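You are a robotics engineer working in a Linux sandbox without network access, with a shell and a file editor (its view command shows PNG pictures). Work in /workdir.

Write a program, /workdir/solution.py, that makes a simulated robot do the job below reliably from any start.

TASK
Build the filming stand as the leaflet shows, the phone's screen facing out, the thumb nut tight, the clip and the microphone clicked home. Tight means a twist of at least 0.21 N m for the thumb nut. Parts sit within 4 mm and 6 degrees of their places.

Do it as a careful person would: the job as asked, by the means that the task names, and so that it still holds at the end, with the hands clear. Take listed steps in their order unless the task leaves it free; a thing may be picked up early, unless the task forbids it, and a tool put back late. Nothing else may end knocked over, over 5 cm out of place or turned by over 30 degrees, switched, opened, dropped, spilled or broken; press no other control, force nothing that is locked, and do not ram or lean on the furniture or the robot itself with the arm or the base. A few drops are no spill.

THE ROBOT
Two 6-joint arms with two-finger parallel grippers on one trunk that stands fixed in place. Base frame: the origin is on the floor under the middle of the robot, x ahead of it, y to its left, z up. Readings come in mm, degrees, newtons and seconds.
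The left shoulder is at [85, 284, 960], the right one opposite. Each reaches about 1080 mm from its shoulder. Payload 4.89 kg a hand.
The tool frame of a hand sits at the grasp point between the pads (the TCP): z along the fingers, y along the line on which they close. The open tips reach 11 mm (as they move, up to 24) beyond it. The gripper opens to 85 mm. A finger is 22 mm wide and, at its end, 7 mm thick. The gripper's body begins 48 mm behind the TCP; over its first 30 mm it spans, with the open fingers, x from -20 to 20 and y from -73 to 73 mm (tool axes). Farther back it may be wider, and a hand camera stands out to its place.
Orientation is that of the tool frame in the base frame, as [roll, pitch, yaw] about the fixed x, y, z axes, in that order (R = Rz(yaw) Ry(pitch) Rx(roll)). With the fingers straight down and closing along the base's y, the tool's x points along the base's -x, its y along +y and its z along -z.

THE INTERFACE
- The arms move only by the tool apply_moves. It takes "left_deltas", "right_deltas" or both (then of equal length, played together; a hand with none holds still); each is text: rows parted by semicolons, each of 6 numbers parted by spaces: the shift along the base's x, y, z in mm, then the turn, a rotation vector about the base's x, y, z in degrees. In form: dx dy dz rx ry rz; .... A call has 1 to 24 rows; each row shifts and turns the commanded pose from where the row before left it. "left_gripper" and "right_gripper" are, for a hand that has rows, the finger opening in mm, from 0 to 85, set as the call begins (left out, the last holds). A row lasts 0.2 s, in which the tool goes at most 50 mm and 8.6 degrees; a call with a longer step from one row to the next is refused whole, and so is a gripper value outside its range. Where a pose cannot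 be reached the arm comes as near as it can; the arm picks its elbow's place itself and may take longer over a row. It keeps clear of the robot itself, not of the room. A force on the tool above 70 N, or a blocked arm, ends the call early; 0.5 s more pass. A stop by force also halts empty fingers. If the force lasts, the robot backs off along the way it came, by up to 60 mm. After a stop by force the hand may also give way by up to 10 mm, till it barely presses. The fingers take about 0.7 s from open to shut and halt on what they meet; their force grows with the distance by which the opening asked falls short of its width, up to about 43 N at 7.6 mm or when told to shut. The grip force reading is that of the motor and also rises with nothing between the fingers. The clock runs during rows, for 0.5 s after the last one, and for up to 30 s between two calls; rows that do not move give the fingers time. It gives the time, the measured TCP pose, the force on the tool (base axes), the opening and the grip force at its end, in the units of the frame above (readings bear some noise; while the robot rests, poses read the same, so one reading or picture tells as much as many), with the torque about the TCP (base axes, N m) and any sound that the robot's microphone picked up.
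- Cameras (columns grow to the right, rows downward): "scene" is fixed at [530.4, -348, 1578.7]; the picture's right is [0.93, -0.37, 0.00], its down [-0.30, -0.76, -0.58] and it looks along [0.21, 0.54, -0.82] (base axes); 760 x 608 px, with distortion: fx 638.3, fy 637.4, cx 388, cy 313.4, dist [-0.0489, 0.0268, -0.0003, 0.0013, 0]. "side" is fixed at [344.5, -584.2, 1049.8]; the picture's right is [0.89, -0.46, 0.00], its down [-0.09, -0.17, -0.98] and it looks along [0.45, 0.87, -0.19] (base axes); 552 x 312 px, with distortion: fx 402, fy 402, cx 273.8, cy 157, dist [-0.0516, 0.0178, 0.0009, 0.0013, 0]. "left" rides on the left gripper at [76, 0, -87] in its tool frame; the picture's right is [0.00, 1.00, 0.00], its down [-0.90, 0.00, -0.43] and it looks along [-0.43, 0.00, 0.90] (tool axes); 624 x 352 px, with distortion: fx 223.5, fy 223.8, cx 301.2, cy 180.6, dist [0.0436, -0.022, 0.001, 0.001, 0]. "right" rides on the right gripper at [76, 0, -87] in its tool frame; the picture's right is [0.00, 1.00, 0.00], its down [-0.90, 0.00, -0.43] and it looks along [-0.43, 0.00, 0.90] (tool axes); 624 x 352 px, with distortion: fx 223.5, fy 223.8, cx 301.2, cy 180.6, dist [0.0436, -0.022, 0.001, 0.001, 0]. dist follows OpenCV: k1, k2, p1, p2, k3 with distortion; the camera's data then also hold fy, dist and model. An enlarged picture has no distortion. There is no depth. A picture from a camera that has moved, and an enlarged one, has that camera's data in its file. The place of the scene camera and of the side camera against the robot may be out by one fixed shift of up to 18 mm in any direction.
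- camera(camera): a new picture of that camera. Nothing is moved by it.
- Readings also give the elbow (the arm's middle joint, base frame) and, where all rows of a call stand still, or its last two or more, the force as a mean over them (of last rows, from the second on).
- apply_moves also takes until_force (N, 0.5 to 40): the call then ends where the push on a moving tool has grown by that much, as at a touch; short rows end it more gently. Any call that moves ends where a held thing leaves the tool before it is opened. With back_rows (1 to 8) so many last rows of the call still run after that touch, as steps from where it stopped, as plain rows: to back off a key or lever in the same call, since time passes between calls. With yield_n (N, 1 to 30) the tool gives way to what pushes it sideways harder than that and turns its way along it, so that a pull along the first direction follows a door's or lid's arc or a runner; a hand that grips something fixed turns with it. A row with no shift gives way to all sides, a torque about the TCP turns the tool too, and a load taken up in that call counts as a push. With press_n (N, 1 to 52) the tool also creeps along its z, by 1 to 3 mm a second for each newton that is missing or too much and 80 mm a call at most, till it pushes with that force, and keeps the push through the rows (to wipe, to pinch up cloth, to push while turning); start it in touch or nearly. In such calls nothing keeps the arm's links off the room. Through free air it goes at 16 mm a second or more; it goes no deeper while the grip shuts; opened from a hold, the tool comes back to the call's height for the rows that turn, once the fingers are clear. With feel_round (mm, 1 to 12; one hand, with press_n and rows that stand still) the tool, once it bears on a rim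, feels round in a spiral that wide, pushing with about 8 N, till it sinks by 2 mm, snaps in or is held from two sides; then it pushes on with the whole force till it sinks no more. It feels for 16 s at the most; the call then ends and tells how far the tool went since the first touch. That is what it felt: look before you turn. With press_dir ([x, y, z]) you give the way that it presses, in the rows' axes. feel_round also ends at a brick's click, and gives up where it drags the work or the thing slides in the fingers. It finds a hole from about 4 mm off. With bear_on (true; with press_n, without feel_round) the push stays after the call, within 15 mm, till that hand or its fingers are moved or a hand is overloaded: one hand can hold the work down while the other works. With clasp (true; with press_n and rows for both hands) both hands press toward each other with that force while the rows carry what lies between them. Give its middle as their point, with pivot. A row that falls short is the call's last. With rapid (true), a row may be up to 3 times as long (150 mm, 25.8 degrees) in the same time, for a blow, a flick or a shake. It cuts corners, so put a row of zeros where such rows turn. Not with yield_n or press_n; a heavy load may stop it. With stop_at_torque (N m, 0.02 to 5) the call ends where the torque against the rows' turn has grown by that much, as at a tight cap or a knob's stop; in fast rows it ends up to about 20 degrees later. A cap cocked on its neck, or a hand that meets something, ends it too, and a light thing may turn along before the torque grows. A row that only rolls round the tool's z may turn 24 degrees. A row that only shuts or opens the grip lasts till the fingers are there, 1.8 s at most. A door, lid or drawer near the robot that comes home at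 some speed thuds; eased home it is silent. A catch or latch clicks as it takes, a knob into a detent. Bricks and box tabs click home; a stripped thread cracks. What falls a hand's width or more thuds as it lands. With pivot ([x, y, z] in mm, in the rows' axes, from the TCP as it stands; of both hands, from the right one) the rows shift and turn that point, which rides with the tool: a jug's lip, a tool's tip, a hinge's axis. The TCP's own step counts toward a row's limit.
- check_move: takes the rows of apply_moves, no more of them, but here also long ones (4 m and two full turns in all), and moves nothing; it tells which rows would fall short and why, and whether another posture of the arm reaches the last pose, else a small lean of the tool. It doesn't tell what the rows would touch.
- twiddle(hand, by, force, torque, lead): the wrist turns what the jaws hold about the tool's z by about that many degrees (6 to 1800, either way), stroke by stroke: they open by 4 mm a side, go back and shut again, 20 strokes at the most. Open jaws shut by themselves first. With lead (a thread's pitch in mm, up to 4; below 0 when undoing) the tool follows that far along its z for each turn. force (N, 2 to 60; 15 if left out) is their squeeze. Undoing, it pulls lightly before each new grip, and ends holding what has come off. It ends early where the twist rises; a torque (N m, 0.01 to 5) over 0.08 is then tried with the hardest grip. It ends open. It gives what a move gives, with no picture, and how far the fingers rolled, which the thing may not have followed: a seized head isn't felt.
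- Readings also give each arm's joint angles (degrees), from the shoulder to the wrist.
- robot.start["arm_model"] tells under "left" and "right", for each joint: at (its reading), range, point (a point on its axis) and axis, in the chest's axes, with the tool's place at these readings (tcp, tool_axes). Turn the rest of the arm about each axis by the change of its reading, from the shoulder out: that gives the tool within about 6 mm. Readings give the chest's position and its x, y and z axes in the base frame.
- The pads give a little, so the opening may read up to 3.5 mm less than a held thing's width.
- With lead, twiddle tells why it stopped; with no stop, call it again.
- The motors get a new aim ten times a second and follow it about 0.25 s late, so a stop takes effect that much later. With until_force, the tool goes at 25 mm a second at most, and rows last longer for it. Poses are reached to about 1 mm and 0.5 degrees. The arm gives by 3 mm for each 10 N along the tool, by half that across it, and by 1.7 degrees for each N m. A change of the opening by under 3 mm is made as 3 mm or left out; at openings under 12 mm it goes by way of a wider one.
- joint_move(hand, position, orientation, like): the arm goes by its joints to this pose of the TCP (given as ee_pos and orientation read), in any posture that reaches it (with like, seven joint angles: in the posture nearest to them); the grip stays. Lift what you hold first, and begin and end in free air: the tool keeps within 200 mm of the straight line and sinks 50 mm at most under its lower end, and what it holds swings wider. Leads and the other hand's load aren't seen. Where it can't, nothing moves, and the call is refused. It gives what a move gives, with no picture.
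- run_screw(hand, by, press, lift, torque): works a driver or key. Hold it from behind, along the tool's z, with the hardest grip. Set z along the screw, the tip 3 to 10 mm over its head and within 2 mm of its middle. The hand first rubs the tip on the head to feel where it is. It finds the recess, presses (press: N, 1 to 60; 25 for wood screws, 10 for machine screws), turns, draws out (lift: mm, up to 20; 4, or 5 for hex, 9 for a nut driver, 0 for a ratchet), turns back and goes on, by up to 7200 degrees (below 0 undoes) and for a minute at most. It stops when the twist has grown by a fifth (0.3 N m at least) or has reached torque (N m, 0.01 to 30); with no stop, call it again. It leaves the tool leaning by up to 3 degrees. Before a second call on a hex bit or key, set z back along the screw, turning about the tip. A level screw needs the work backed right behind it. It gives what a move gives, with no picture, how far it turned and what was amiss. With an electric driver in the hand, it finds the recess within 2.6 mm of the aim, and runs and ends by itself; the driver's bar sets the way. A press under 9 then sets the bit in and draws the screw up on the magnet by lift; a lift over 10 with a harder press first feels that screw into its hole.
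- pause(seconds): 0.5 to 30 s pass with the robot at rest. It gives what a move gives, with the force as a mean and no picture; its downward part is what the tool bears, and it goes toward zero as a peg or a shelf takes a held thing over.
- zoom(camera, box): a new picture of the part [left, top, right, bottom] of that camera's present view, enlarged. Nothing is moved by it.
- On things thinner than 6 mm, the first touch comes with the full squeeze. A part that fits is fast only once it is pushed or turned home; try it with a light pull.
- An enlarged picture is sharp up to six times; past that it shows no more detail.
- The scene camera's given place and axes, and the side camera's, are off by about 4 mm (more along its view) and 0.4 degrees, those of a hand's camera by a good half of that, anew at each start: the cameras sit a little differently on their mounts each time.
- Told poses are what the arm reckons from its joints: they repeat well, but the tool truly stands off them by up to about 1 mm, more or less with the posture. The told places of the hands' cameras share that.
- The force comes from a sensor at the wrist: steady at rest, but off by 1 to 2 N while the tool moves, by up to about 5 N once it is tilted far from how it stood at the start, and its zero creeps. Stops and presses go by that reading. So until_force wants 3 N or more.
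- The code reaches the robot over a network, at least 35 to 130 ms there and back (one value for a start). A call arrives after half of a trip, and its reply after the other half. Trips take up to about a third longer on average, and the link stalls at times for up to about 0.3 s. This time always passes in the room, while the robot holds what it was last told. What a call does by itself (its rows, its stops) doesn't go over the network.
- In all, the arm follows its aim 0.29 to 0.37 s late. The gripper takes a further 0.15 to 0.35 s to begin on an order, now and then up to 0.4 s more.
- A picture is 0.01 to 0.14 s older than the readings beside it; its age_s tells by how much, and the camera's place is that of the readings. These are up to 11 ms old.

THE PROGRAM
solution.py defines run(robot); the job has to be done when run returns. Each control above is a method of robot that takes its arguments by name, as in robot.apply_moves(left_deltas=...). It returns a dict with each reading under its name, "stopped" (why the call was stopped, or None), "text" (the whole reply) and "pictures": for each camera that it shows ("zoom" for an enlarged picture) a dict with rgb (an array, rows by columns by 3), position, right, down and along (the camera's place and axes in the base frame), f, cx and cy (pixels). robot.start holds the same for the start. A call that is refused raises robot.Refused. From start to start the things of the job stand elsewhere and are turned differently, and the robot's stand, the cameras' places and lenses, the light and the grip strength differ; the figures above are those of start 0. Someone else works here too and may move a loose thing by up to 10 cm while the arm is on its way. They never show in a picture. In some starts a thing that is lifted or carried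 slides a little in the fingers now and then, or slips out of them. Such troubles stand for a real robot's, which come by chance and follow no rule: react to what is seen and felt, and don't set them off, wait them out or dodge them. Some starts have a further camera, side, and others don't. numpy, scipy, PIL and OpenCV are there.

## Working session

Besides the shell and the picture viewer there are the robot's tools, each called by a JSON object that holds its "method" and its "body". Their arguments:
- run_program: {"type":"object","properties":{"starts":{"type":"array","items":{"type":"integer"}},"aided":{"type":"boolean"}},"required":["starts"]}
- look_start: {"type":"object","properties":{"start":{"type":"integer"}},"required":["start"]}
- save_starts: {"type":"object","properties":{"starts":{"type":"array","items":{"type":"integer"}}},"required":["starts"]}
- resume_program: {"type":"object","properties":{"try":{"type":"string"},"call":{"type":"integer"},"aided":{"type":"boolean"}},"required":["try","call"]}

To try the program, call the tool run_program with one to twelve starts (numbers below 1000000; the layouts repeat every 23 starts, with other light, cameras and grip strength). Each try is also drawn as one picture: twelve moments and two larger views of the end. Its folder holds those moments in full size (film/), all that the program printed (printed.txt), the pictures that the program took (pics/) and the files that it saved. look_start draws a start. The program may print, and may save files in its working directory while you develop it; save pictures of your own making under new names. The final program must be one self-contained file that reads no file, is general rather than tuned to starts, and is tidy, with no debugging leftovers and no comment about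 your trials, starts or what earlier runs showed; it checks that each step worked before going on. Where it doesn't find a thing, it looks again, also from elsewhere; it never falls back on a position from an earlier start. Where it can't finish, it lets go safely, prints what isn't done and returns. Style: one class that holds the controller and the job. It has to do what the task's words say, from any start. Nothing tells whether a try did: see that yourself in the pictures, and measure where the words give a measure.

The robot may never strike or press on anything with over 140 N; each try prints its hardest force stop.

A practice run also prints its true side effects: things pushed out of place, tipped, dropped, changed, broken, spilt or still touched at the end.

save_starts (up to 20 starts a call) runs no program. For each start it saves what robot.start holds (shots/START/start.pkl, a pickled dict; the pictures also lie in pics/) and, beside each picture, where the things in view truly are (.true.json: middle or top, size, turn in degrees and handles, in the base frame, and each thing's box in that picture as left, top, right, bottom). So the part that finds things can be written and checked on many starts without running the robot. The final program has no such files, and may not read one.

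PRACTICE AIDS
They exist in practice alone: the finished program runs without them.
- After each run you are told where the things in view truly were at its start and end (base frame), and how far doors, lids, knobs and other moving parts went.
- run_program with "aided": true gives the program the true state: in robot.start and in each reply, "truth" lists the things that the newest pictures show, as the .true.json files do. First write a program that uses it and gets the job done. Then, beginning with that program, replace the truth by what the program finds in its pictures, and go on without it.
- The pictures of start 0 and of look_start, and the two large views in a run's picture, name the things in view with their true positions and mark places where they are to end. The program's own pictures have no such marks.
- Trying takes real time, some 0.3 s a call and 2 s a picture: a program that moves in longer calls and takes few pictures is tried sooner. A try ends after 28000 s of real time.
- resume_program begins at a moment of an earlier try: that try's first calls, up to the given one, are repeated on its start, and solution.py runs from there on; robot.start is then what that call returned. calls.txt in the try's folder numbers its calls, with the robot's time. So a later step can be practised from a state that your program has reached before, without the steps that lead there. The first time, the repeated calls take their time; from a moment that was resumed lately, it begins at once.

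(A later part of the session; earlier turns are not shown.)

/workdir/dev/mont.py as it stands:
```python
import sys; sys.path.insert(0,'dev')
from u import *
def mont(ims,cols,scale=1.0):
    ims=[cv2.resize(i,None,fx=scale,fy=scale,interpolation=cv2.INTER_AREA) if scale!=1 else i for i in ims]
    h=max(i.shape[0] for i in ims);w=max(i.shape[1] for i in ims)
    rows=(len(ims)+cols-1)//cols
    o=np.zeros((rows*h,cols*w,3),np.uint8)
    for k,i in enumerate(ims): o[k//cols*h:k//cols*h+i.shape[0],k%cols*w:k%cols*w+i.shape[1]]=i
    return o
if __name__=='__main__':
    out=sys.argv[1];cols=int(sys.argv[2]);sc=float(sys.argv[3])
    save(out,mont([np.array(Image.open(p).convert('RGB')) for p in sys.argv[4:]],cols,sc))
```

```bash
cd /workdir && sed -n 500,981p src/z_job.py
```

```text
            if np.linalg.norm(list(costs.values())) > limit:
                return np.inf
        return np.linalg.norm(list(costs.values()))

    def base_move(self, site, things):
        """The move of the base to a site among some things, and its cost."""
        room = self.obstacles(without(things, 'base'))
        taking, leaving = (grip_options('base', pose, LIFT, room, 35) for pose in (self.things['base'], site))
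        costs = taking.cost + leaving.cost + self.setbacks['base']
        return plan_move('base', *np.unravel_index(costs.argmin(), costs.shape), taking, leaving, site), costs.min()

    def choose_site(self):
        """Where the base has all seats within reach, and the parts in its way there; None if it stands well."""
        takings = {name: pick_options(name, self.things[name], self.obstacles(without(self.things, name))).cost
                   for name in SEATS}
        best, least = None, self.site_cost(self.things, takings)
        if least < 10:
            return None
        loose = {name: self.things[name] for name in SEATS if name not in SLOTS}
        fixed = self.obstacles(without(self.things, 'base', *loose))
        for site, effort, blocking in base_sites(self.things['base'], self.table, fixed, loose):
            if effort + 7 > least:
                break
            things = without(self.things, *blocking) | {'base': site}
            if seat_options('nut', self.layout_before('nut', things)[1]).cost.min() < 2:
                cost = effort + self.site_cost(things, takings, min(least - effort - 1, 29))
                if cost < least and (cost := cost + self.base_move(site, things)[1]) < least:
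                    best, least = (site, blocking), cost
        return best

    # ---- handling

    def make_way(self, move):
        """Puts the other arm clear of a move, and where it can watch the seat."""
        name, other = move.name, OTHER[move.hand]
        target = self.layout_before(name, self.things)[1] if move.spot is None else move.spot
        rise = SEATS[name][2] + 8 if move.spot is None else LIFT
        start, end = self.things[name] @ move.take, target @ move.leave
        postures = joints_for(move.hand, np.array([
            shift(z=rise) @ end, end, shift(z=rise + 50) @ end, end @ shift(z=-move.back),
            start, start @ shift(z=-move.back), shift(z=170) @ start]))
        postures = postures[~np.isnan(postures[:, 0])]
        if move.spot is None or slotted(name, target):
            own = (tool_pose(move.hand, postures[0]) @ HAND_CAMERA)[:3, 3]
            eyes = [*both_sides([own], target[:3, 3]), self.camera('scene')[:3, 3]]
            if self.go_and_watch(other, joint_points(name, shift(z=rise) @ target, target),
                                 (220, 300, 400, 520), (10, 25, 40), eyes, postures):
                return
        if arm_gap(other, self.joints(other), self.tool_balls(other), self.surroundings(other, postures)[-1:]) < 20:
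            self.park(other, postures)

    def locate(self, hand, name):
        """Measures a loose part from close by; tells whether all is where it was, and finds anew what isn't."""
        pose, mounts = self.things[name], CALIBRATED | {hand: (1e-3,) * 6}
        views, middle = self.close_views(place(pose, PART_BALLS[name][:, :3])), level_frame(name, pose)
        part = likeliest(name, pose, middle @ PUSHES @ inverse(middle) @ pose, play(name, pose), views, middle, mounts)
        fit([part], mounts, reach=3)
        self.things[name] = part.pose
        moved = self.displaced(hand, name) | (set() if part.support > SUPPORTED else {name})
        for other in sorted(moved, key=SEARCH_ORDER.index):
            self.look_for(other, self.things[other][:3, 3])
        return not moved and np.linalg.norm(place(part.pose - pose, SHAPES[name].middle)) < 8

    def pick_up(self, move):
        """Grips a part and lifts it; tells whether the hand has it."""
        name, hand = move.name, move.hand
        hover = move.take @ shift(z=-move.back)
        self.grip(hand, move.opening)
        if not self.reach(hand, self.things[name] @ hover):
            return False
        if not self.locate(hand, name):
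            move.outdated = True
            return False
        self.just_seen.clear()
        goal = self.things[name] @ move.take
        self.line(hand, self.things[name] @ hover)
        if not self.line(hand, goal, pace=5, until_force=8):
            self.settle(hand, goal)
            off = to_twist(inverse(goal) @ self.tool(hand)) * [1, 0, 1, 0, 1, 0]
            self.grip(hand, SOFT_GRIPS.get(name, 0))
            self.held = SimpleNamespace(name=name, hand=hand, width=move.width, grip=move.leave @ from_twist(off),
                                        origin=goal @ inverse(move.leave), views=[])
            self.slipped = self.clicked = False
            if self.holding():
                del self.things[name]
                self.line(hand, shift(z=LIFT) @ self.tool(hand), pace=8)
                return True
        self.let_go(move)
        return False

    def holding(self):
        """Whether the hand has its part the way it took it."""
        if self.held is None or self.slipped:
            return False
        width = SOFT_GRIPS.get(self.held.name, self.held.width)
        return abs(self.width(self.held.hand) - width) < min(4, 0.7 * width)

    def regain(self):
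        """After a slip, measures anew what the fingers still have; tells whether they have the part."""
        if self.held is None or self.holding():
            return self.holding()
        self.call('pause', seconds=1.0)
        name, self.held.width = self.held.name, self.width(self.held.hand)
        self.slipped = self.held.width < EMPTY
        if not self.slipped and not self.gauge(self.known()[name]):
            self.slipped = name in SOFT_GRIPS
        return self.holding()

    def let_go(self, move):
        """Opens the fingers and draws the hand back."""
        self.held = None
        self.grip(move.hand, opening_for(move.width))
        self.line(move.hand, self.tool(move.hand) @ shift(z=-move.back))

    def host_guess(self, host, seat, views, mounts):
        """A guess at the pose of a thing on which a part has its seat."""
        seat = shift(*seat[:3, 3])
        poses = seat @ PUSHES @ inverse(seat) @ self.things[host]
        return likeliest(host, self.things[host], poses, ON_STAND, views, seat, mounts)

    def gauge(self, target, host=None):
        """Measures the held part in the fingers, and also what it goes on; tells whether both showed."""
        if not self.holding():
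            return False
        name, hand = self.held.name, self.held.hand
        tool, pose, mounts = self.tool(hand), self.known()[name], CALIBRATED | {hand: OWN_CAMERA}
        views = self.close_views(joint_points(name, pose, target))
        part = likeliest(name, pose, tool @ SLIDES @ inverse(self.held.grip), IN_HAND, views, tool, mounts,
                         gripped_shape(name, self.held.grip[:3, 1]))
        hosts = [self.host_guess(host, target, views + self.held.views, mounts)] if host else []
        fit([part, *hosts], mounts, reach=3)
        if refuted(part):
            return False
        self.held.grip = inverse(part.pose) @ tool
        for found in hosts:
            if refuted(found):
                self.held.views = []
                self.look_for('rest' if host == 'rest' else 'base', target[:3, 3])
                return False
            self.held.views = self.held.views or [view for view in views if view.source == hand]
            self.move_along(host, found.pose @ inverse(self.things[host]))
        return True

    def move_along(self, name, motion):
        """Corrects the pose of a part of the stand and of all that sits on it."""
        self.things[name] = rigid(motion @ self.things[name])
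        for part in self.mounted:
            if SEATS[part][0] == name:
                self.move_along(part, motion)

    def can_leave(self, pose):
        """Whether the hand, as it now holds the part, can bring it down to a pose and open there."""
        hand, width = self.held.hand, self.held.width
        joints = joints_for(hand, key_poses(pose @ self.held.grip, 30, 20))
        return np.isfinite(joints).all() and all(
            arm_gap(hand, postures, hand_balls(opening), self.obstacles(self.things), LEAST_MARGIN).min() > -1.5
            for postures, opening in ((joints[::2], width), (joints[1::2], opening_for(width))))

    def height_over(self, target):
        return (inverse(target) @ self.known()[self.held.name])[2, 3]

    def lower(self, target, end, force, entry=0.0):
        """Lowers the held part toward a place till it bears on something; slowly where a touch is due."""
        heights = [self.height_over(target)]
        while heights[-1] > end:
            near = heights[-1] < end + 9 or abs(heights[-1] - entry) < 5
            heights.append(max(end, heights[-1] - (1.5 if near else 4)))
        self.follow(self.held.hand, list(target @ shift(z=heights[1:]) @ self.held.grip), until_force=force)
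        return self.height_over(target)

    def feel_round(self, hand):
        """Lets the held part, which bears on a rim, find its way in."""
        self.rows(hand, np.zeros((6, 6)), press_n=9, press_dir=[0, 0, -1], feel_round=4)

    def put_down(self, move, spot):
        """Stands the held part on a spot; tells whether it did."""
        hand, rest = move.hand, self.things['rest']
        if not self.reach(hand, shift(z=LIFT) @ spot @ self.held.grip):
            return False
        if not (self.gauge(spot, 'rest' if slotted(move.name, spot) else None) and self.can_leave(spot)):
            return False
        spot = self.things['rest'] @ inverse(rest) @ spot
        self.line(hand, shift(z=25) @ spot @ self.held.grip)
        self.settle(hand, shift(z=25) @ spot @ self.held.grip)
        self.free = self.force(hand)
        if not self.line(hand, shift(z=6) @ spot @ self.held.grip, pace=4, until_force=8):
            self.line(hand, shift(z=-6) @ spot @ self.held.grip, pace=1.5, until_force=8)
        elif slotted(move.name, spot) and self.holding():
            self.feel_round(hand)
        if not self.holding() or (self.known()[move.name] - spot)[2, 3] > 6:
            return False
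        self.ease(hand)
        self.things[move.name] = spot
        self.let_go(move)
        return True

    def put_back(self, move):
        """Puts the held part where it came from or on a free spot, or else lowers it till it bears on something."""
        hand, origin = move.hand, self.held.origin
        spots = self.spots_for(move.name, self.obstacles(self.things), lean(origin) < 10)
        spots.sort(key=lambda spot: pose_distance(origin, spot, 3))
        for spot in islice(filter(self.can_leave, spots if slotted(move.name, origin) else [origin, *spots]), 2):
            self.line(hand, shift(z=30) @ self.tool(hand))
            if self.put_down(move, spot) or not self.regain():
                return
        self.reach(hand, shift(z=2 * LIFT) @ origin @ self.held.grip)
        self.line(hand, shift(z=TABLE_HEIGHT + 25 - self.tool(hand)[2, 3]) @ self.tool(hand), pace=4, until_force=8)
        self.let_go(move)

    def give_up(self, move):
        """Frees the hand of a part whose move has failed; tells whether that may have been left in its seat."""
        name = move.name
        move.outdated = not self.holding()
        kept = self.regain()
        off = (inverse(self.seat_of(name)) @ self.known()[name])[:3, 3] if move.spot is None else np.full(3, np.inf)
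        over_seat = np.hypot(*off[:2]) < 8
        if kept and not (over_seat and off[2] < SEATS[name][2] - ENGAGED):
            self.put_back(move)
            over_seat = False
        if self.held:
            self.let_go(move)
        return over_seat

    def seat_of(self, name):
        return self.things[SEATS[name][0]] @ SEATS[name][1]

    def come_over(self, move):
        """Brings the held part over its seat by way of a pose from which the seat shows."""
        name, hand, depth = move.name, move.hand, SEATS[move.name][2]
        things, ways = self.obstacles(self.things), []
        for share, aside, rise in product((1, 0.4, 0), (50, 25, 0), (40, 30, 20)):
            above = shift(0, share * BYPASS.get(name, 0), depth + rise)
            tool = self.seat_of(name) @ above @ self.held.grip
            way = shift(*(unit(tool[:3, 0] * [1, 1, 0])[:, None] * np.linspace(-aside, 0, 4))) @ tool
            joints = joints_for(hand, way)
            if np.isfinite(joints).all():
                gap = arm_gap(hand, joints, self.tool_balls(hand), things).min()
                cost = max(strain(joints).max(), 3) + max(10 - gap, 0) - 4 * share - aside / 20 - rise / 20
                ways.append((cost, way[0], above))
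        if not ways:
            return False
        _, start, above = min(ways, key=lambda way: way[0])
        if not (self.reach(hand, start) and self.gauge(self.seat_of(name), SEATS[name][0])):
            return False
        if not self.can_leave(self.seat_of(name) @ shift(z=max(LET_GO[name], depth - ENGAGED))):
            return False
        return not self.line(hand, self.seat_of(name) @ above @ self.held.grip)

    def insert(self, move):
        """Lines the held part up with its seat and lowers it in; tells whether it went in."""
        name, hand = move.name, move.hand
        parent, _, depth = SEATS[name]
        home, end = LET_GO[name] + SLACK.get(name, 2.5), LET_GO[name] - (name != 'filter') * 4
        for attempt in range(3):
            self.line(hand, self.seat_of(name) @ shift(z=depth + 9) @ self.held.grip, pace=5, until_force=8)
            if not self.gauge(self.seat_of(name), parent):
                return False
            entry = self.seat_of(name) @ shift(z=depth + 3) @ self.held.grip
            self.line(hand, entry, pace=4)
            self.settle(hand, entry)
            self.free = self.force(hand)
            height = self.lower(self.seat_of(name), end, 7, depth)
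            if attempt and height > max(home, depth - 4) and self.holding():
                self.feel_round(hand)
                height = self.height_over(self.seat_of(name))
            for force in (12, 20, 30):
                if home < height < depth - 4 and self.holding():
                    self.ease(hand)
                    self.move_along(parent, shift(*(self.known()[name] - self.seat_of(name))[:2, 3]))
                    height = self.lower(self.seat_of(name), end, force)
            if height <= home or (attempt and height < depth - ENGAGED) or not self.holding():
                return self.holding()
        return False

    def press(self, hand, lowest, most):
        """Pushes straight down, harder and harder, till a click is heard, the force is spent or the tool is low."""
        for _ in range(30):
            if self.clicked or (self.force(hand) - self.free)[2] > most or self.tool(hand)[2, 3] < lowest:
                break
            if self.nudge(hand, (0, 0, -1.6)):
                break
        self.ease(hand)

    def press_down(self, move):
        """Presses a part home with the shut fingers."""
        name, hand = move.name, move.hand
        touch = pressing_pose(name, self.seat_of(name), move.leave)
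        self.grip(hand, 0)
        if self.reach(hand, shift(z=SEATS[name][2] + 10) @ touch):
            self.free = self.force(hand)
            self.line(hand, shift(z=-3) @ touch, pace=3, until_force=8)
            self.press(hand, touch[2, 3] - 5, MOST_PUSH if name in SNAP_FITS else 25)
            self.line(hand, shift(z=SEATS[name][2] + 10) @ touch)

    def tighten(self, hand):
        """Screws the nut between the fingers down; tells whether the torque was reached."""
        for _ in range(6):
            self.call('twiddle', hand=hand, by=1800, force=15, torque=NUT_TORQUE, lead=1.25)
            if 'rose to the torque' in self.reading['text']:
                return True
        return False

    def tighten_again(self, move):
        """Takes hold of the nut on its thread and screws it down."""
        tool = self.things['nut'] @ move.leave
        self.grip(move.hand, opening_for(move.width))
        if self.reach(move.hand, tool @ shift(z=-move.back)) and not self.line(move.hand, tool, pace=5, until_force=8):
            self.tight = self.tighten(move.hand)
        self.let_go(move)

    def put_on(self, move):
        """Sets the held part into its seat, drives it home and lets go."""
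        name, hand = move.name, move.hand
        if not self.come_over(move) or not self.insert(move):
            return False
        if name in SNAP_FITS:
            self.press(hand, (self.seat_of(name) @ self.held.grip)[2, 3] - 5, MOST_PUSH)
        self.ease(hand)
        if name == 'nut':
            self.tight = self.tighten(hand)
        self.let_go(move)
        return True

    def offset(self, name):
        """Measures by what shifts and turns a part is off its seat; None if it isn't there.

        Only a good result is believed at first sight.
        """
        seat, views, off = self.seat_of(name), [], None
        self.things[name] = seat
        points = joint_points(name, seat, seat @ shift(z=-15), 200)
        poses = seat @ shift(z=np.arange(0, SEATS[name][2] + 4, 2))
        for look in range(4):
            sources = self.watch_anew(points, views, (220, 300, 400), (15, 30, 45)) if look else AS_TOLD
            views += self.close_views(points, sources)
            part = likeliest(name, seat, poses, IN_SEAT, views, seat, CALIBRATED)
            host = self.host_guess(SEATS[name][0], seat, views, CALIBRATED)
            fit([part, host], CALIBRATED, reach=3)
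            if part.support > SUPPORTED + 0.07 and part.seen > 50:
                off = to_twist(inverse(host.pose @ SEATS[name][1]) @ part.pose)
                if look > 1 or (np.abs(off) < SEATED).all():
                    break
        if off is None:
            del self.things[name]
        return off

    def secure(self, move):
        """Checks a part that has been left in its seat and drives it home if need be; tells whether it sits."""
        name = move.name
        for remedies_left in (2, 1, 0):
            off = self.offset(name)
            if off is None:
                return False
            fast = self.tight if name == 'nut' else self.clicked or name not in SNAP_FITS
            if (fast and off[2] < SEATED[2]) or not remedies_left or (np.abs(off) > 2 * SEATED)[[0, 1, 3, 4, 5]].any():
                break
            self.tighten_again(move) if name == 'nut' else self.press_down(move)
        if (np.abs(off) > 2 * SEATED).any():
            self.things[name] = self.seat_of(name) @ from_twist(off)
            return False
        if not fast or off[2] > SEATED[2]:
            print(f'The {name} is in its seat, but it is not sure to be fully home.')
        self.mounted.append(name)
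        return True

    def carry(self, move):
        """Carries out a move; tells whether the part has arrived."""
        name, hand = move.name, move.hand
        self.make_way(move)
        if self.pick_up(move):
            try:
                arrived = self.put_on(move) if move.spot is None else self.put_down(move, move.spot)
            finally:
                if self.held:
                    arrived = self.give_up(move)
            last_seen = self.tool(hand)[:3, 3]
            if arrived and (move.spot is not None or self.secure(move)):
                return True
            if name not in self.things:
                self.look_for(name, last_seen)
        if not move.outdated:
            self.setbacks[name][HANDS.index(hand), move.index] += 2
        return False

    def make_room(self, name):
        """Moves a loose neighbour that keeps the hands from a part; tells whether there was one."""
        here = self.things[name]

        def grip_count(*absent):
            return np.isfinite(pick_options(name, here, self.obstacles(without(self.things, name, *absent))).cost).sum()

        for other, pose in without(self.things, name, *self.mounted, *SLOTS).items():
            if other in SEATS and np.linalg.norm(pose[:3, 3] - here[:3, 3]) < 200:
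                move = grip_count(other) > 2 * grip_count() and self.next_move(other, self.things['base'])
                if move:
                    self.carry(move)
                    return True
        return False

    def shove(self, name):
        """Moves a part that can't be gripped where it is: the fingertips push it, or press on it and draw it along."""
        pose, things = self.things[name], self.obstacles(without(self.things, name))
        plans = () if slotted(name, pose) else shove_plans(name, pose, self.table, things)
        for way, pressing, hand, over, start in islice(plans, 4):
            self.grip(hand, SHOVE_OPENING)
            if not self.reach(hand, over):
                continue
            if not self.line(hand, start, pace=5, until_force=8):
                if pressing:
                    self.line(hand, shift(z=-14) @ start, pace=2, until_force=5)
                options = {'press_n': 8, 'press_dir': [0, 0, -1]} if pressing else {'until_force': 15}
                self.line(hand, shift(*way) @ self.tool(hand), pace=5, **options)
            moved = shift(*self.tool(hand)[:2, 3] - start[:2, 3]) @ pose
            if pressing:
                self.grip(hand, SHOVE_OPENING + 10)
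            self.nudge(hand, (0, 0, 8) if pressing else -6 * unit(way))
            self.line(hand, self.tool(hand) @ shift(z=-50))
            self.look_for(name, moved[:3, 3])
            return
        raise RuntimeError(f'the {name} is out of reach')

    # ---- the steps

    def bring(self, name, early=False):
        """Mounts a part; if early, only moves it where the growing stand would be in the way."""
        for _ in range(12):
            if name in self.unoriented:
                self.orient(name, True)
            move = self.next_move(name)
            if early and (move is None or move.spot is None):
                return
            if move is None:
                if not self.make_room(name):
                    self.shove(name)
            elif self.carry(move) and move.spot is None:
                return
        raise RuntimeError(f'the {name} would not go on')

    def move_base(self, site, blocking):
        for name in (*blocking, 'base'):
            for _ in range(4):
                move = self.base_move(site, self.things)[0] if name == 'base' else self.next_move(name, site)
                if move and self.carry(move):
                    break
            else:
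                raise RuntimeError(f'the {name} could not be moved')

    def get_bearings(self):
        """Finds the parts, whatever else stands on the table, and which way the phone faces."""
        views = self.survey()
        for name, score in self.take_stock(views).items():
            if score < LIKELY:
                self.look_for(name, self.things[name][:3, 3] if name in self.things else None)
        self.clutter = find_clutter(views, self.table)
        if (inverse(self.things['rest']) @ self.things['phone'])[1, 3] * SLOTS['phone'] < 0:
            self.things['rest'] = self.things['rest'] @ turn('z', 180)
        self.unoriented.clear()
        self.orient('phone', False)

    def build(self):
        self.get_bearings()
        choice = self.choose_site()
        if choice:
            self.move_base(*choice)
        for name in SEATS:
            if name == 'bar':
                for part in list(SEATS)[3:]:
                    if part not in SLOTS:
                        self.bring(part, early=True)
            self.bring(name)

    def run(self):
        try:
            self.build()
        except (RuntimeError, ValueError, self.robot.Refused) as trouble:
            print(f'Stopped: {trouble}. Not mounted:', ', '.join(name for name in SEATS if name not in self.mounted))
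        for hand in HANDS:
            self.park(hand)


def run(robot):
    StandBuilder(robot).run()
```

```bash
cd /workdir && cat src/e_arm.py && cat dev/t68.py && cat dev/ed.py && cat dev/hooks.py && cat dev/odd.sh && cat dev/synth.py
```

```text
# ---------------------------------------------------------------- the arms
# The right arm is described; the left one is its mirror image.

HANDS = ('left', 'right')
OTHER = {'left': 'right', 'right': 'left'}
SIDE = {'left': np.diag([1.0, -1, 1, 1]), 'right': np.eye(4)}
ARM_FOOT = np.array([60.0, -420, 960])
JOINT_RANGE = np.array([[-150, -60, 10, -55, 22, -168], [150, 100, 157, 262, 158, 168]])
FLANGE = frame([[-1, 0, 0], [0, 0, 1], [0, 1, 0]], (0, 0, 0))
DOWN = turn('y', 180)
HAND_CAMERA = shift(76, 0, -87) @ turn('y', -25.5) @ turn('z', 90)


def link_frames(joints):
    """Frames of the right arm's upper arm, forearm, two wrist links and tool."""
    q = np.moveaxis(np.asarray(joints, float), -1, 0)
    upper = shift(*ARM_FOOT) @ turn('z', q[0]) @ turn('y', q[1])
    fore = upper @ shift(z=425) @ turn('y', q[2])
    wrist = fore @ shift(0, 134, 392) @ turn('y', -q[3])
    neck = wrist @ shift(100) @ turn('x', -q[4]) @ FLANGE
    return upper, fore, wrist, neck, neck @ turn('z', q[5]) @ shift(z=242)


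def tool_pose(hand, joints):
    return SIDE[hand] @ link_frames(joints)[-1] @ SIDE[hand]


def joints_for(hand, poses):
    """Joint angles of the elbow-up posture; NaN where a pose is out of the arm's range."""
    poses = SIDE[hand] @ poses @ SIDE[hand]
    wrist = poses[..., :3, 3] - 242 * poses[..., :3, 2] - ARM_FOOT
    radius = np.hypot(wrist[..., 0], wrist[..., 1])
    pan = np.degrees(np.arctan2(wrist[..., 1], wrist[..., 0]) - np.arcsin(134 / radius.clip(135)))
    local = turn('z', -pan) @ poses
    yaw = np.degrees(np.arccos(local[..., 1, 2].clip(-1, 1)))
    pitch = np.degrees(np.arctan2(-local[..., 0, 2], -local[..., 2, 2]))
    roll = heading(inverse(turn('y', pitch) @ turn('x', -yaw) @ FLANGE) @ local)
    out = np.sqrt((radius ** 2 - 134 ** 2).clip(0)) - 100 * np.cos(np.radians(pitch))
    up = wrist[..., 2] + 100 * np.sin(np.radians(pitch))
    bend = np.arccos(((out ** 2 + up ** 2 - 425 ** 2 - 392 ** 2) / (2 * 425 * 392)).clip(-1, 1))
    lift = np.degrees(np.arctan2(out, up) - np.arctan2(392 * np.sin(bend), 425 + 392 * np.cos(bend)))
    joints = np.stack([pan, lift, np.degrees(bend), lift + np.degrees(bend) - pitch, yaw, roll], -1)
    valid = ((joints > JOINT_RANGE[0]) & (joints < JOINT_RANGE[1])).all(-1) & (radius > 200)
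    return np.where(valid[..., None], joints, np.nan)


def beads(start, end, radius, count):
    """Rows of (x, y, z, radius): balls along a line."""
    return np.c_[np.linspace(start, end, count), np.full(count, radius)]


LINK_BALLS = (
    np.vstack([beads((0, 0, 0), (0, 160, 0), 66, 3), beads((0, 138, 70), (0, 138, 360), 52, 6),
               beads((0, 160, 425), (0, -5, 425), 66, 4)]),
    np.vstack([beads((0, 7, 70), (0, 7, 340), 46, 6), beads((0, -24, 392), (0, 70, 392), 45, 4)]),
    beads((-28, 0, 0), (50, 0, 0), 45, 3),
    beads((0, 0, -26), (0, 0, 130), 42, 7))


def tip_reach(width):
    """How far the fingertips reach beyond the tool's origin at an opening."""
    return 24.2 - 57.3 + np.sqrt(57.3 ** 2 - (width / 2 - 5.5) ** 2)


def hand_balls(width):
    """Balls that fill the fingers, their links and the camera, in the tool's frame."""
    y, tip = width / 2, tip_reach(width)
    knuckle = (55 + 7 * width / 85, -63 - 24 * width / 85)
    finger = [beads((-7.6, y + 3.5, tip - 3.5), (7.6, y + 3.5, tip - 3.5), 3.5, 4),
              beads((-6, y + 10, tip - 10), (6, y + 10, tip - 10), 4, 3)]
    for x in (-1, 1):
        finger += [beads((7.6 * x, y + 3.5, tip - 11), (7.6 * x, y + 3.5, tip - 34), 3.5, 4),
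                   beads((4 * x, y + 7.5, tip - 19), (4 * x, y + 7.5, tip - 31), 7, 2),
                   beads((6 * x, y + 15, tip - 46), (6 * x, y + 25, tip - 50), 8, 2),
                   beads((4 * x, y + 27, tip - 60), (4 * x, *knuckle), 9, 3),
                   beads((12 * x, y + 7.7, tip - 44), (12 * x, 13, -77), 7.5, 5)]
    finger = np.vstack(finger)
    return np.vstack([finger, finger * [1, -1, 1, 1], beads((0, -24, -76), (0, 24, -76), 21, 2),
                      beads((0, -10, -64), (0, 10, -64), 17, 2), beads((14, -13, -57), (14, 13, -57), 7, 3),
                      beads((-42, -7, -95), (-42, 7, -95), 20, 2),
                      [[52, 0, -110, 12], [80, 0, -96, 24]]])


def arm_balls(hand, joints, tool_balls):
    """Centres (per posture) and radii of the balls of a whole arm, the tool's coming last."""
    groups = (*LINK_BALLS, tool_balls * [1, SIDE[hand][1, 1], 1, 1])
    centres = [place(link, balls[:, :3]) for link, balls in zip(link_frames(joints), groups)]
    return np.concatenate(centres, -2) * np.diag(SIDE[hand])[:3], np.vstack(groups)[:, 3]
from vis import *
import json
from PIL import Image
def pic(run,n,k='zoom'):
    d=json.load(open(f'/workdir/runs/{run}/pics/{n:03d}_{k}.json'));d['rgb']=np.array(Image.open(f'/workdir/runs/{run}/pics/{n:03d}_{k}.png').convert('RGB'));return d
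if __name__=='__main__':
  run='033_start236893'
  files=sorted(glob.glob(f'/workdir/runs/{run}/pics/*zoom.json'));nums=[int(f.split('/')[-1][:3]) for f in files]
  start=pickle.load(open('/workdir/shots/236893/start.pkl','rb'))
  it=iter(nums)
  robot=SimpleNamespace(start=start,zoom=lambda **k:{'pictures':{'zoom':pic(run,next(it))}})
  b=StandBuilder(robot)
  views=[b.panorama(s) for s in ('scene',*HANDS)]
  b.table=find_table(views[0],views[1:]);print(b.table[:3,3],heading(b.table))
  P=parking_postures('left');print(arm_gap('left',P,b.tool_balls('left'),b.obstacles({})).round())
def sub(p,*pairs):
    p='/workdir/src/'+p+'.py' if '/' not in p else p
    s=open(p).read()
    for a,b in pairs:
        assert s.count(a)==1,(a,s.count(a)); s=s.replace(a,b)
    open(p,'w').write(s)
def swap(p,start,end,new):
    p='/workdir/src/'+p+'.py';s=open(p).read()
    i=s.index(start);j=s.index(end,i);open(p,'w').write(s[:i]+new+s[j:])


# ================================================================ development hooks
import pickle, time, os, traceback, inspect
np.set_printoptions(precision=1, suppress=True, linewidth=200)
SHORT = {'filming stand base': 'base', 'power bank': 'bank', 'stand pole': 'pole', 'cross bar': 'bar', 'thumb nut': 'nut',
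         'phone cradle': 'cradle', 'phone': 'phone', 'phone clip': 'clip', 'video light': 'light', 'light battery': 'battery',
         'warm filter': 'filter', 'microphone': 'mic', 'foam windscreen': 'foam'}
LOG = open('log.txt', 'w'); T0 = time.time(); G = SimpleNamespace(depth=0, n=0, b=None, pic=0)
def log(*a): print('%4d %4.0f %4.0f ' % (G.n, time.time() - T0, G.b.reading['time']) + ' ' * G.depth + ' '.join(map(str, a)), file=LOG, flush=True)
class Spy:
    def __init__(s, r): s.r = r; s.start = r.start; s.truth = {}; s.Refused = r.Refused
    def __getattr__(s, k):
        def f(**a):
            o = getattr(s.r, k)(**a); G.n += 1
            for t in o.get('truth') or []: s.truth[SHORT.get(t['name'], t['name'])] = dict(t, call=G.n)
            keep = [l for l in o['text'].split('\n') if l and not l.startswith(('left_', 'right_', 'time', 'chest', 'truth', 'right joints', 'left joints', 'hardest', 'stops so', 'stopped'))]
            if k != 'zoom' and o['stopped']: keep.append(o['stopped'].replace('the force on the tool changed by as much as was asked', 'touch'))
            if keep and k != 'zoom': log('>>', k, inspect.stack()[3].function, ' | '.join(keep)[:300])
            return o
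        return f
def draw(view, name, pose, im, col, err):
    shape = SHAPES[name]; pose = view.camera @ inverse(view.camera @ err) @ pose
    P = place(pose, shape.point[visible(shape, place(inverse(pose), view.camera[:3, 3]))])
    for u in project(view, P[unblocked(P, view.camera[:3, 3], without(view.things, name)) & in_sight(view, P)])[0].clip(-1e4, 1e4):
        cv2.circle(im, tuple((u * 16).astype(int)), 11, col, -1, cv2.LINE_AA, 4)
def slim(v): return dict(source=v.source, png=v.png, camera=v.camera, f=v.f, centre=v.centre, cover=v.cover.clip(0, 6e4).astype(np.uint16), things=dict(v.things), white=v.white)
def error(name, pose, age=5):
    t = G.b.robot.truth.get(name)
    if not t or t['call'] < G.n - age: return ''
    d = place(pose, SHAPES[name].middle) - t['centre']; per = PERIODS[name] or 1e-9
    return 'err %s yaw %.1f tilt %.1f/%s' % (d, (heading(pose) - t['yaw'] + per / 2) % per - per / 2, lean(pose), t['tilt'])
_make_view = make_view
def make_view(source, picture, *a):
    v = _make_view(source, picture, *a); v.png = cv2.imencode('.png', picture['rgb'])[1]; return v
_fit = fit
def fit(guesses, mounts=None, reach=2.5):
    errors = _fit(guesses, mounts, reach)
    who = inspect.stack()[1].function
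    if who in ('locate', 'gauge', 'offset'):
        G.pic += 1; ims = []; views = []
        for item in guesses:
            old = (G.b.known()[item.name] if item.name in G.b.known() else item.first)
            log('fit%d' % G.pic, item.name, ''.join(v.source[0] for v in item.views), 'sup %.2f/%d' % (item.support, item.seen), to_twist(inverse(item.pivot) @ item.pose @ inverse(old) @ item.pivot), 'RIVAL' * (not np.allclose(old, item.first, atol=1e-3)), error(item.name, item.pose))
            views += [v for v in item.views if not any(v is w for w in views)]
        for v in views:
            im = (255 * (v.tone / 25500.) ** 0.75).astype(np.uint8)
            for item, col in zip(guesses, ((0, 255, 0), (255, 0, 255))):
                if any(v is w for w in item.views): draw(v, item.name, item.pose, im, col, errors[v.source])
            ims.append(cv2.resize(im, (624, 352)) if im.shape[0] < 400 else cv2.resize(im, (440, 352)))
        if ims: cv2.imwrite('fit%03d.jpg' % G.pic, np.hstack(ims)[..., ::-1])
        pickle.dump(dict(views=[slim(v) for v in views], mounts=mounts, reach=reach, truth=dict(G.b.robot.truth),
                         guesses=[dict(name=g.name, pose=g.first, spread=g.spread, pivot=g.pivot, views=[[v is w for w in views].index(True) for v in g.views]) for g in guesses]), open('fit%03d.pkl' % G.pic, 'wb'))
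    return errors
_search = StandBuilder.search
def search(self, name, views, *a, **k):
    pose, score = _search(self, name, views, *a, **k); who = inspect.stack()[1].function
    if who in ('sightings', 'confirm'):
        G.pic += 1; log('search%d' % G.pic, who, name, '%.2f' % score, '' if pose is None else (pose[:3, 3], error(name, pose, 30)), self.robot.truth.get(name, {}).get('centre'))
        pickle.dump(dict(views=[slim(v) for v in views], name=name, a=a, k=k, truth=dict(self.robot.truth), table=self.table, things=self.things, clutter=[] if self.clutter is UNSURVEYED else self.clutter), open('search%03d.pkl' % G.pic, 'wb'))
    if who == 'displaced' and pose is not None:
        e = evidence(name, np.array([self.things[name], pose]), views, 3.0)[0]
        log('check', name, 'old %.2f new %.2f merit %.2f d %.0f' % (*e, score, np.linalg.norm(place(pose, SHAPES[name].middle) - place(self.things[name], SHAPES[name].middle))))
    if who == 'find': G.scores = getattr(G, 'scores', {}); G.scores[name] = G.scores.get(name, []) + [score]
    return pose, score
StandBuilder.search = search
_stock = StandBuilder.take_stock
def take_stock(self, views):
    pickle.dump(dict(views=[slim(v) for v in views], table=self.table, truth=dict(self.robot.truth)), open('survey.pkl', 'wb'))
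    r = _stock(self, views); log('stock', ' '.join(n + ' ' + '>'.join('%.2f' % x for x in v) for n, v in G.scores.items()))
    for n, p in self.things.items():
        t = self.robot.truth.get(n)
        if t and n != 'leaflet' and np.linalg.norm(place(p, SHAPES[n].middle) - t['centre']) > 4: log('WRONG', n, error(n, p, 99))
    return r
StandBuilder.take_stock = take_stock
def brief(x):
    if isinstance(x, SimpleNamespace) and hasattr(x, 'take'): return '<%s %s #%d %s>' % (x.name, x.hand, x.index, 'seat' if x.spot is None else x.spot[:2, 3])
    if isinstance(x, np.ndarray): return str(x[:3, 3] if x.shape == (4, 4) else x if x.size < 7 else '..')
    if isinstance(x, (list, tuple)): return '[%d]' % len(x) if len(x) > 2 or not all(np.isscalar(v) or isinstance(v, np.ndarray) for v in x) else ' '.join(map(brief, x))
    if isinstance(x, dict): return '{}'
    return '%.2f' % x if isinstance(x, float) else str(x)
def wrap(name, mode):
    inner = getattr(StandBuilder, name)
    def outer(self, *a, **k):
        if name == 'bring' and not k and not (RESUME and 0):
            pickle.dump({k: v for k, v in self.__dict__.items() if k not in ('robot', 'reading')}, open('state_%s_%d.pkl' % (a[0], G.n), 'wb'))
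        before = mode == 1 and not k.get('early')
        if before: log(name, *map(brief, a))
        G.depth += before
        try: r = inner(self, *a, **k)
        finally: G.depth -= before
        hand = self.held.hand if self.held else None
        extra = 'F %s w %.1f/%.0f' % (self.force(hand) - self.free, self.width(hand), self.reading[hand + '_finger_force']) if hand and name in ('lower', 'pick_up') else ''
        bad = r is not None and isinstance(r, (bool, np.bool_)) and not r
        if mode == 0 or bad or extra: log('FAIL' * bad, name, *([] if before or name == 'lower' else map(brief, a[:1])), '->', brief(r), extra)
        return r
    setattr(StandBuilder, name, outer)
for _n in ('carry', 'put_down', 'put_back', 'look_for', 'make_room', 'move_base', 'orient', 'shove', 'press_down', 'tighten_again', 'bring', 'give_up'): wrap(_n, 1)
for _n in ('lower', 'tighten', 'offset', 'choose_site'): wrap(_n, 0)
for _n in ('pick_up', 'put_on', 'park', 'go_and_watch', 'locate', 'reach', 'travel', 'can_leave', 'come_over', 'insert', 'secure', 'gauge'): wrap(_n, 2)
_ease = StandBuilder.ease
def ease(self, hand):
    f = self.force(hand) - self.free
    if np.linalg.norm(f) > 4: log('ease', f, 'h %.1f' % self.height_over(self.seat_of(self.held.name)) if self.held and self.held.name in SEATS else '')
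    _ease(self, hand)
StandBuilder.ease = ease
_pick = StandBuilder.pick_up
def pick_up(self, move):
    ok = _pick(self, move); G.dropped = getattr(G, 'dropped', set())
    if ok and move.name in G.drops and move.name not in G.dropped and self.holding():
        G.dropped.add(move.name); rng = np.random.default_rng(G.n); T = self.tool(move.hand)
        way = unit((place(SIDE[move.hand], ARM_FOOT) - T[:3, 3]) * [1, 1, 0]) * 30 + [0, 0, 80]
        self.line(move.hand, shift(*way) @ T); self.line(move.hand, apply_step(self.tool(move.hand), np.r_[0, 0, 0, rng.normal(0, 9, 3)]))
        self.rows(move.hand, np.tile(np.r_[rng.normal(0, 8, 2), 10, 0, 0, 0], (3, 1)), **{move.hand + '_gripper': min(85.0, move.width + 14)})
        self.grip(move.hand, SOFT_GRIPS.get(move.name, 0)); self.slipped = True; log('INJECTED DROP', move.name)
    return ok
StandBuilder.pick_up = pick_up
_bring = StandBuilder.bring
def bring(self, name, early=False):
    if not G.drops: return _bring(self, name, **({'early': True} if early else {}))
    if SEATS[name][0] not in ('base', *self.mounted) and not early: return
    try: _bring(self, name, **({'early': True} if early else {}))
    except RuntimeError as e: log('Error gave up', e); G.depth = 0
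StandBuilder.bring = bring
def verdict(b):
    T = b.robot.truth; out = []
    if 'base' not in T: return
    base = shift(*T['base']['centre'][:2], TABLE_HEIGHT) @ turn('z', T['base']['yaw']); P = {'base': base}
    for n, (p, s, _) in SEATS.items():
        P[n] = P[p] @ s
        if n in T: out.append('%s %.0f' % (n, np.linalg.norm(place(P[n], SHAPES[n].middle) - T[n]['centre'])))
    log('VERDICT', ' '.join(out))
def run(robot):
    b = G.b = StandBuilder.__new__(StandBuilder); spy = Spy(robot)
    key = 0 if RESUME else int(abs(robot.start['right_ee_pos'][0]) * 10 + abs(robot.start['left_ee_pos'][1]) * 10 + robot.start['pictures']['scene']['f'] * 10)
    G.drops = DROPS[key % len(DROPS)] if DROPS else (); b.reading = dict(robot.start, time=0); log('drops', G.drops)
    try:
        if RESUME:
            b.__init__(spy); b.__dict__.update(pickle.load(open(RESUME, 'rb'))); b.reading = robot.pause(seconds=0.5); G.n = int(RESUME[:-4].split('_')[-1]) + 1
            for name in SEATS:
                if name not in b.mounted:
                    b.bring(name)
                    if name == UNTIL: break
        else:
            b.__init__(spy); b.run()
        if spy.truth: b.view('scene', [(0, 0, 1, 1)]); verdict(b)
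    except Exception: traceback.print_exc(file=LOG); print(traceback.format_exc()[-600:])
    print('mounted', len(b.mounted), 'calls', G.n, 'real %.0f' % (time.time() - T0), 'cpu %.0f' % time.process_time()); LOG.close()
#!/bin/bash
# anomalies of runs
for d in "$@"; do for r in runs/$d*; do echo "== $r"; grep -E "FAIL (carry|gauge|secure|insert|locate|pick)|INJECT|shove|WRONG|look_for|search|put_back|press_down|again|VERDICT|Error|left the|heard: [^s]|move_base|choose_site -> \[|carry.*\[|sup 0\.[0-3]|blocked|above 70" $r/log.txt | sed -e 's/; the commanded pose.*//' -e 's/apply_moves //' | cut -c1-150; done; done
# kinematic dry run on synthetic layouts: python synth.py first last
from vis import *
import traceback
RANGES=dict(base=(-180,-85,-230,-50),bar=(-335,-260,-205,-100),rest=(10,140,-260,-120),leaflet=(-220,-40,38,115),bank=(-160,190,-310,20),cradle=(-100,160,-90,65),
 battery=(-600,50,-295,75),foam=(-570,-50,-300,15),nut=(-370,185,-312,55),clip=(-440,25,-325,50),mic=(-595,-200,-320,50),light=(-615,-380,-270,78),pole=(-600,-150,-245,40))
LENSES=load_state('030_start46/state_bank*').lenses
TEMPL=sorted(glob.glob('/workdir/dev/w2_*.pkl'))
def safer_route(hand,route,*a): return route
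def layout(seed):
    rng=np.random.default_rng(seed);d=pickle.load(open(TEMPL[rng.integers(len(TEMPL))],'rb'));old=d['things'];tb=d['table']
    clut=[(s,tb) for s in d['clutter']]
    while True:
        T={'leaflet':old['leaflet']}
        for n in ('base','bar','rest','cradle','bank','light','pole','battery','foam','mic','nut','clip'):
            for k in range(200):
                x0,x1,y0,y1=RANGES[n];x,y=rng.uniform(x0,x1),rng.uniform(y0,y1)
                yaw={'bar':90+180*rng.integers(2)+rng.normal(0,9),'rest':rng.normal(5,13)}.get(n,rng.uniform(0,360))
                P=tb@shift(x,y)@turn('z',yaw)
                if n=='mic': P=P@shift(-42)@RESTING['mic'][1]
                pts=place(P,SHAPES[n].point[::3])
                if to_edge(pts,tb).min()>15 and clearance(pts,0.0,[(SHAPES[m],p) for m,p in T.items()]+clut,60.)>19: T[n]=P;break
            else: break
        else: break
    for n in SLOTS: T[n]=T['rest']@inverse(old['rest'])@old[n]
    if rng.random()<.5: T['phone']=flipped('phone',T['phone'],'z')
    d['things']=T;return d,rng
class Dry(StandBuilder):
    def __init__(s,d,rng):
        s.robot=SimpleNamespace(start={'pictures':LENSES},Refused=RuntimeError);StandBuilder.__init__(s,s.robot)
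        s.table,s.things,s.clutter,s.rng,s.log=d['table'],d['things'],d['clutter'],rng,[]
        s.reading={'text':'','stopped':None};s.T={};s.J={}
        for h,y in zip(HANDS,(420,-420)):
            s.set(h,shift(450,y,1200)@DOWN);s.reading[h+'_width']=85.;s.reading[h+'_wrist_force']=np.zeros(3)
    def set(s,h,P):
        j=joints_for(h,P)
        if np.isnan(j[0]): s.log.append('!unreach');return
        s.T[h],s.J[h]=P,j
    def tool(s,h): return s.T[h]
    def joints(s,h): return s.J[h]
    def rows(s,h,steps,**o):
        for st in steps: s.set(h,apply_step(s.T[h],np.array(st,float)))
    def follow(s,h,poses,**o):
        if poses: s.set(h,poses[-1])
    def call(s,*a,**k): pass
    def grip(s,h,o): s.reading[h+'_width']=s.mv.width if o==0 else o
    def get_bearings(s): pass
    def noise(s,n,a,b):
        P=shift(*s.things[n][:3,3]);s.move_along(n,P@shift(*s.rng.normal(0,a,2))@turn('z',s.rng.normal(0,b))@inverse(P))
    def locate(s,h,n):
        if n not in SLOTS: s.noise(n,.7,.5)
        return True
    def gauge(s,target,host=None):
        if not hasattr(s.held,'g'): s.held.g=1;s.held.grip=s.held.grip@shift(s.rng.normal(0,.6),0,s.rng.normal(0,.6))@turn('y',s.rng.normal(0,.7))
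        return True
    def tighten(s,h): s.noise('bar',.2,.8);return True
    def press(s,*a): s.clicked=True
    def offset(s,n): s.things[n]=s.seat_of(n);s.noise(n,.3,.5);return np.zeros(6)
    def look_for(s,n,around=None):
        s.log.append('!look '+n);raise RuntimeError('lost '+n)
    def shove(s,n): s.log.append('!SHOVE '+n);raise RuntimeError('shove '+n)
    def make_room(s,n): r=StandBuilder.make_room(s,n);s.log.append('room %s %s'%(n,r));return r
    def carry(s,m):
        s.mv=m;r=StandBuilder.carry(s,m)
        if not r: s.log.append('!fail %s %s#%d'%(m.name,m.hand[0],m.index))
        elif m.spot is not None: s.log.append('>'+m.name)
        if m.name=='base' and r: s.noise('base',1,.6)
        return r
for _n in ('reach','come_over','can_leave','pick_up','put_down'):
    def _w(n):
        def f(s,*a):
            r=getattr(StandBuilder,n)(s,*a)
            if not r: s.log.append('!'+n)
            return r
        setattr(Dry,n,f)
    _w(_n)
if __name__=='__main__':
    for seed in (range(int(sys.argv[1]),int(sys.argv[2])) if sys.argv[1]!='l' else map(int,sys.argv[2:])):
        t=time.time();b=Dry(*layout(seed))
        try: b.build();res='ok'
        except RuntimeError as e: res='FAILED %s'%e
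        except Exception: res='CRASH '+traceback.format_exc()[-400:]
        print(seed,'%.0fs'%(time.time()-t),'%.0f %.0f'%tuple(b.table[:2,3]),res,'|',' '.join(b.log)[:300],flush=True)
```

```bash
cd /workdir && cat src/c_parts.py && ls runs | tail -30
```

```text
# ---------------------------------------------------------------- the parts
# Each part stands on z = 0 the way it is mounted, its length along x and its front toward -y.

def wall(x, y, z, bevel=None):
    """Box between pairs of limits; bevel = (axis, end, width, height) cuts a lead-in at its top."""
    corners = np.array(list(product(x, y, z)), float)
    if bevel is None:
        return corners
    axis, end, width, height = bevel
    limits = (x, y)[axis]
    cut = (corners[:, axis] == limits[end]) & (corners[:, 2] == z[1])
    lower, inner = corners[cut] - [0, 0, height], corners[cut].copy()
    inner[:, axis] += width * np.sign(limits[1 - end] - limits[end])
    return np.vstack([corners[~cut], lower, inner])


def both_ends(*pieces):
    return [piece * [side, 1, 1] for piece in pieces for side in (1, -1)]


SHAPES = {
    'base': model(
        block(160, 125, 2.1, 16, radius=18),
        (block(99.3, 29.4, 16, 33.5, y=-36, radius=3), block(94.1, 24.1, 16, 33.5, y=-36)),
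        block(21.7, 14.7, 16, 70.9, y=30, chamfer=1.3), spacing=3),
    'bank': model(pillow(91.85, 21.7, 0, 60, 4)),
    'pole': model(
        block(39.7, 31.7, 0, 57, radius=4.4), block(31.9, 24, 57, 119.9, radius=3),
        block(23.7, 11.8, 119.9, 131.4, chamfer=1.35), lathe((7.85, 131.4), (7.85, 141.4), (6, 144))),
    'bar': model(
        (block(265.6, 29.7, 0, 11.9, y=24.6, radius=9), block(24.8, 12.3, 0, 11.9, y=24.6)),
        np.vstack([block(32, 21, 0, 11.9, y=-28.8, radius=8), block(32, 2, 0, 11.9, y=8.75)]),
        block(20, 8.7, 11.9, 28, y=-23.4, chamfer=1.0),
        block(19.5, 10, 11.9, 28, x=114, y=24.6, chamfer=1.0),
        lathe((6, 11.9), (6, 31), (3.5, 34), x=-114) + [0, 24.6, 0], spacing=2.5),
    'nut': model((lathe((31.7, 5.3), (31.7, 17)), lathe((9.3, 5.3), (9.3, 17))),
                 lathe((26, 0), (26, 5.3)), spacing=1.5),
    'cradle': model(
        block(40, 28, 0, 17.5, radius=4), block(156, 16.8, 17.5, 23.4), block(31.5, 7.7, 17.5, 94.5, y=9.5),
        block(17.8, 7, 94.5, 108.2, y=9.5, chamfer=1),
        *both_ends(wall((74.3, 78), (-8.4, 8.4), (23.4, 47.5), (0, 0, 2, 3)),
                   wall((64.7, 74.3), (-8.4, -4.65), (23.4, 47.5), (1, 1, 2, 3)),
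                   wall((64.7, 74.3), (4.65, 8.4), (23.4, 47.5), (1, 0, 2, 3)))),
    'phone': model(pillow(147, 7.4, 0, 70.7, 3)),
    'clip': model(
        (block(27.8, 15.9, 0, 15.6, y=5.5, radius=3), block(18.9, 8.4, 0, 15.6, y=5.5)),
        pillow(27.8, 11.6, 0, 11.6, 1.8, y=-7.65), spacing=1.5),
    'light': model(
        block(50, 44, 0, 18, y=-0.7, radius=4), block(76, 55, 18, 21.1),
        np.vstack([block(71.7, 18.4, 21.1, 67.6, y=-8.55), block(66, 12.6, 67.6, 73.3, y=-8.55)]),
        (block(46.2, 27, 21.1, 43.6, y=14.1), block(39.1, 21.1, 21.1, 43.6, y=14.1)),
        *both_ends(wall((32.75, 38), (-27.5, -17.75), (21.1, 57.7), (0, 0, 3.3, 6)),
                   wall((26.85, 32.75), (-27.5, -22.4), (21.1, 57.7), (1, 1, 3.3, 6)))),
    'battery': model(pillow(38, 19.6, 0, 55.7, 3)),
    'filter': model(pillow(64.2, 2.7, 0, 61.85, 0.7)),
    'mic': model(lathe((27.7, 0), (27.7, 11.7)), lathe((18, 11.7), (18, 57.7)),
                 lathe((17.1, 57.7), (17.1, 79.9), (12.2, 83.7))),
    'foam': model(lathe((36, 0), (36, 29), (35.2, 33.5), (33, 38), (29.2, 41.8), (24, 44.7), (17, 46.3), (8, 47))),
    'rest': model(
        wall((-60, 60), (-35, 35), (0, 6)), wall((-60, 60), (-35, -25), (6, 22)),
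        wall((-60, 60), (-15, 17), (6, 22)), wall((-60, 60), (22, 35), (6, 22)), spacing=3),
    'leaflet': model(wall((-210, 210), (0, 2), (0, 299)), spacing=8),
    'table': model(wall((-670, 670), (-355, 355), (-1, 0)), spacing=10),
}
031_start62
031_start63
031_start64
031_start67
032_start65
032_start66
032_start68
032_start69
032_start70
032_start71
032_start72
032_start73
032_start74
032_start75
032_start81
032_start83
033_start171114
033_start236893
033_start372119
033_start375856
033_start385487
033_start44170
033_start540876
033_start560873
033_start702316
033_start707501
033_start78629
033_start799397
034_start236893
036_start702316
```

```bash
cd /workdir && cp -r src /tmp/src_ctx12 && cat dev/vis.py && ls runs/033_start702316 runs/036_start702316 shots | head -80 && cat runs/033_start702316/printed.txt | tail -40
```

```text
import sys; sys.path.insert(0,'/workdir/dev')
import glob, pickle, time, numpy as np, cv2
from u import save, truth, SHORT
from mont import mont
np.set_printoptions(precision=2,suppress=True,linewidth=170)
for _f in sorted(glob.glob('/workdir/src/[a-z]_*.py')):
    exec(compile(open(_f).read(),_f,'exec'))
KEEP=True
def told(z): return frame(np.c_[z['right'],z['down'],z['along']],z['position'])
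def toolof(z,h=None):
    h=h or z['cam'];r=z['read']
    return frame(Rotation.from_euler('xyz',r[h+'_orientation'],degrees=True).as_matrix(),r[h+'_ee_pos'])
def tpose(t,n=None):
    if n=='mic' and t['tilt']>45: return shift(*t['centre'])@turn('z',t['yaw'])@turn('y',95)@shift(0,0,-42)
    return shift(*t['centre'][:2],t['foot_top_z'][0])@turn('z',t['yaw'])
def draw(view,name,pose,up=1,im=None,col=(0,255,0),gain=1.0,crop=False,err=np.eye(4)):
    shape=SHAPES[name];pose=view.camera@inverse(view.camera@err)@pose
    if im is None: im=cv2.resize((255*(view.rgb/255.)**gain).astype(np.uint8),None,fx=up,fy=up,interpolation=cv2.INTER_CUBIC)
    i=visible(shape,place(inverse(pose),view.camera[:3,3]))
    P=place(pose,shape.point[i]);keep=unblocked(P,view.camera[:3,3],without(view.things,name))&in_sight(view,P)
    uv=(project(view,P[keep])[0]+0.5)*up-0.5
    for u in uv.clip(-1e4,1e4): cv2.circle(im,tuple((u*16).astype(int)),11,col,-1,cv2.LINE_AA,4)
    if crop and len(uv):
        a=(uv.min(0)-15).clip(0).astype(int);b=(uv.max(0)+15).astype(int);im=im[a[1]:b[1],a[0]:b[0]]
    return im
def pack(ims,W=1900):
    rows=[[]];w=0
    for i in ims:
        if w+i.shape[1]>W and rows[-1]: rows.append([]);w=0
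        rows[-1].append(i);w+=i.shape[1]
    H=sum(max(i.shape[0] for i in r) for r in rows);o=np.zeros((H,max(sum(i.shape[1] for i in r) for r in rows),3),np.uint8);y=0
    for r in rows:
        x=0
        for i in r: o[y:y+i.shape[0],x:x+i.shape[1]]=i;x+=i.shape[1]
        y+=max(i.shape[0] for i in r)
    return o
def slim(v): return dict(source=v.source,rgb=v.rgb,camera=v.camera,f=v.f,centre=v.centre,cover=v.cover.clip(0,6e4).astype(np.uint16),things=v.things)
def fat(d):
    if 'png' in d: d['rgb']=cv2.imdecode(d['png'],1)
    v=make_view(d['source'],dict(rgb=d['rgb'],f=d['f'],cx=d['centre'][0],cy=d['centre'][1]),d['camera'],np.zeros((0,3)),np.zeros(0),d['things']);v.cover=d['cover'];v.rgb=d['rgb'] if KEEP else None;return v
def survey_data(s):
    d=pickle.load(open(sorted(glob.glob(f'/workdir/runs/*_start{s}/survey.pkl'))[-1],'rb'))
    for v in d['views']:
        c=v['cover'];c[:22]=0;c[-12:]=0;c[:,:14]=0;c[:,-32:]=0
    return [fat(v) for v in d['views']],d['table'],d['truth']
def load_state(path):
    b=StandBuilder.__new__(StandBuilder);b.__dict__.update(pickle.load(open(glob.glob('/workdir/runs/'+path)[0],'rb')));return b
def load_fit(path):
    d=pickle.load(open(path,'rb'));V=[fat(v) for v in d['views']]
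    for v,w in zip(V,d['views']): v.white=w['white']
    d['views']=V;return d
def guesses_of(d): return [guess(g['name'],g['pose'],g['spread'],[d['views'][i] for i in g['views']],g['pivot']) for g in d['guesses']]
def survey(run):
    d=pickle.load(open(glob.glob(f'/workdir/runs/{run}/survey.pkl')[0],'rb'));s=int(run.split('start')[1])
    b=StandBuilder.__new__(StandBuilder);b.mount_errors=dict.fromkeys(AS_TOLD,np.eye(4));b.whites=dict.fromkeys(AS_TOLD,np.array([180.0,169,150]));b.things={};b.table=d['table'];b.mounted=[];b.clutter=UNSURVEYED
    return b,[fat(v) for v in d['views']],d['truth']
runs/033_start702316:
calls.txt
film
film.png
pics
printed.txt
solution.py

runs/036_start702316:
calls.txt
film
film.png
pics
printed.txt
reading.pkl
solution.py

shots:
0
1
10
1000
1001
1002
1003
1004
1005
1006
1007
1008
1009
101
1010
1011
1012
11
124
147
170
2
236893
3
32
4
5
55
6
7
78
8
9
Stopped: the light would not go on. Not mounted: light, battery, filter, mic, foam
```

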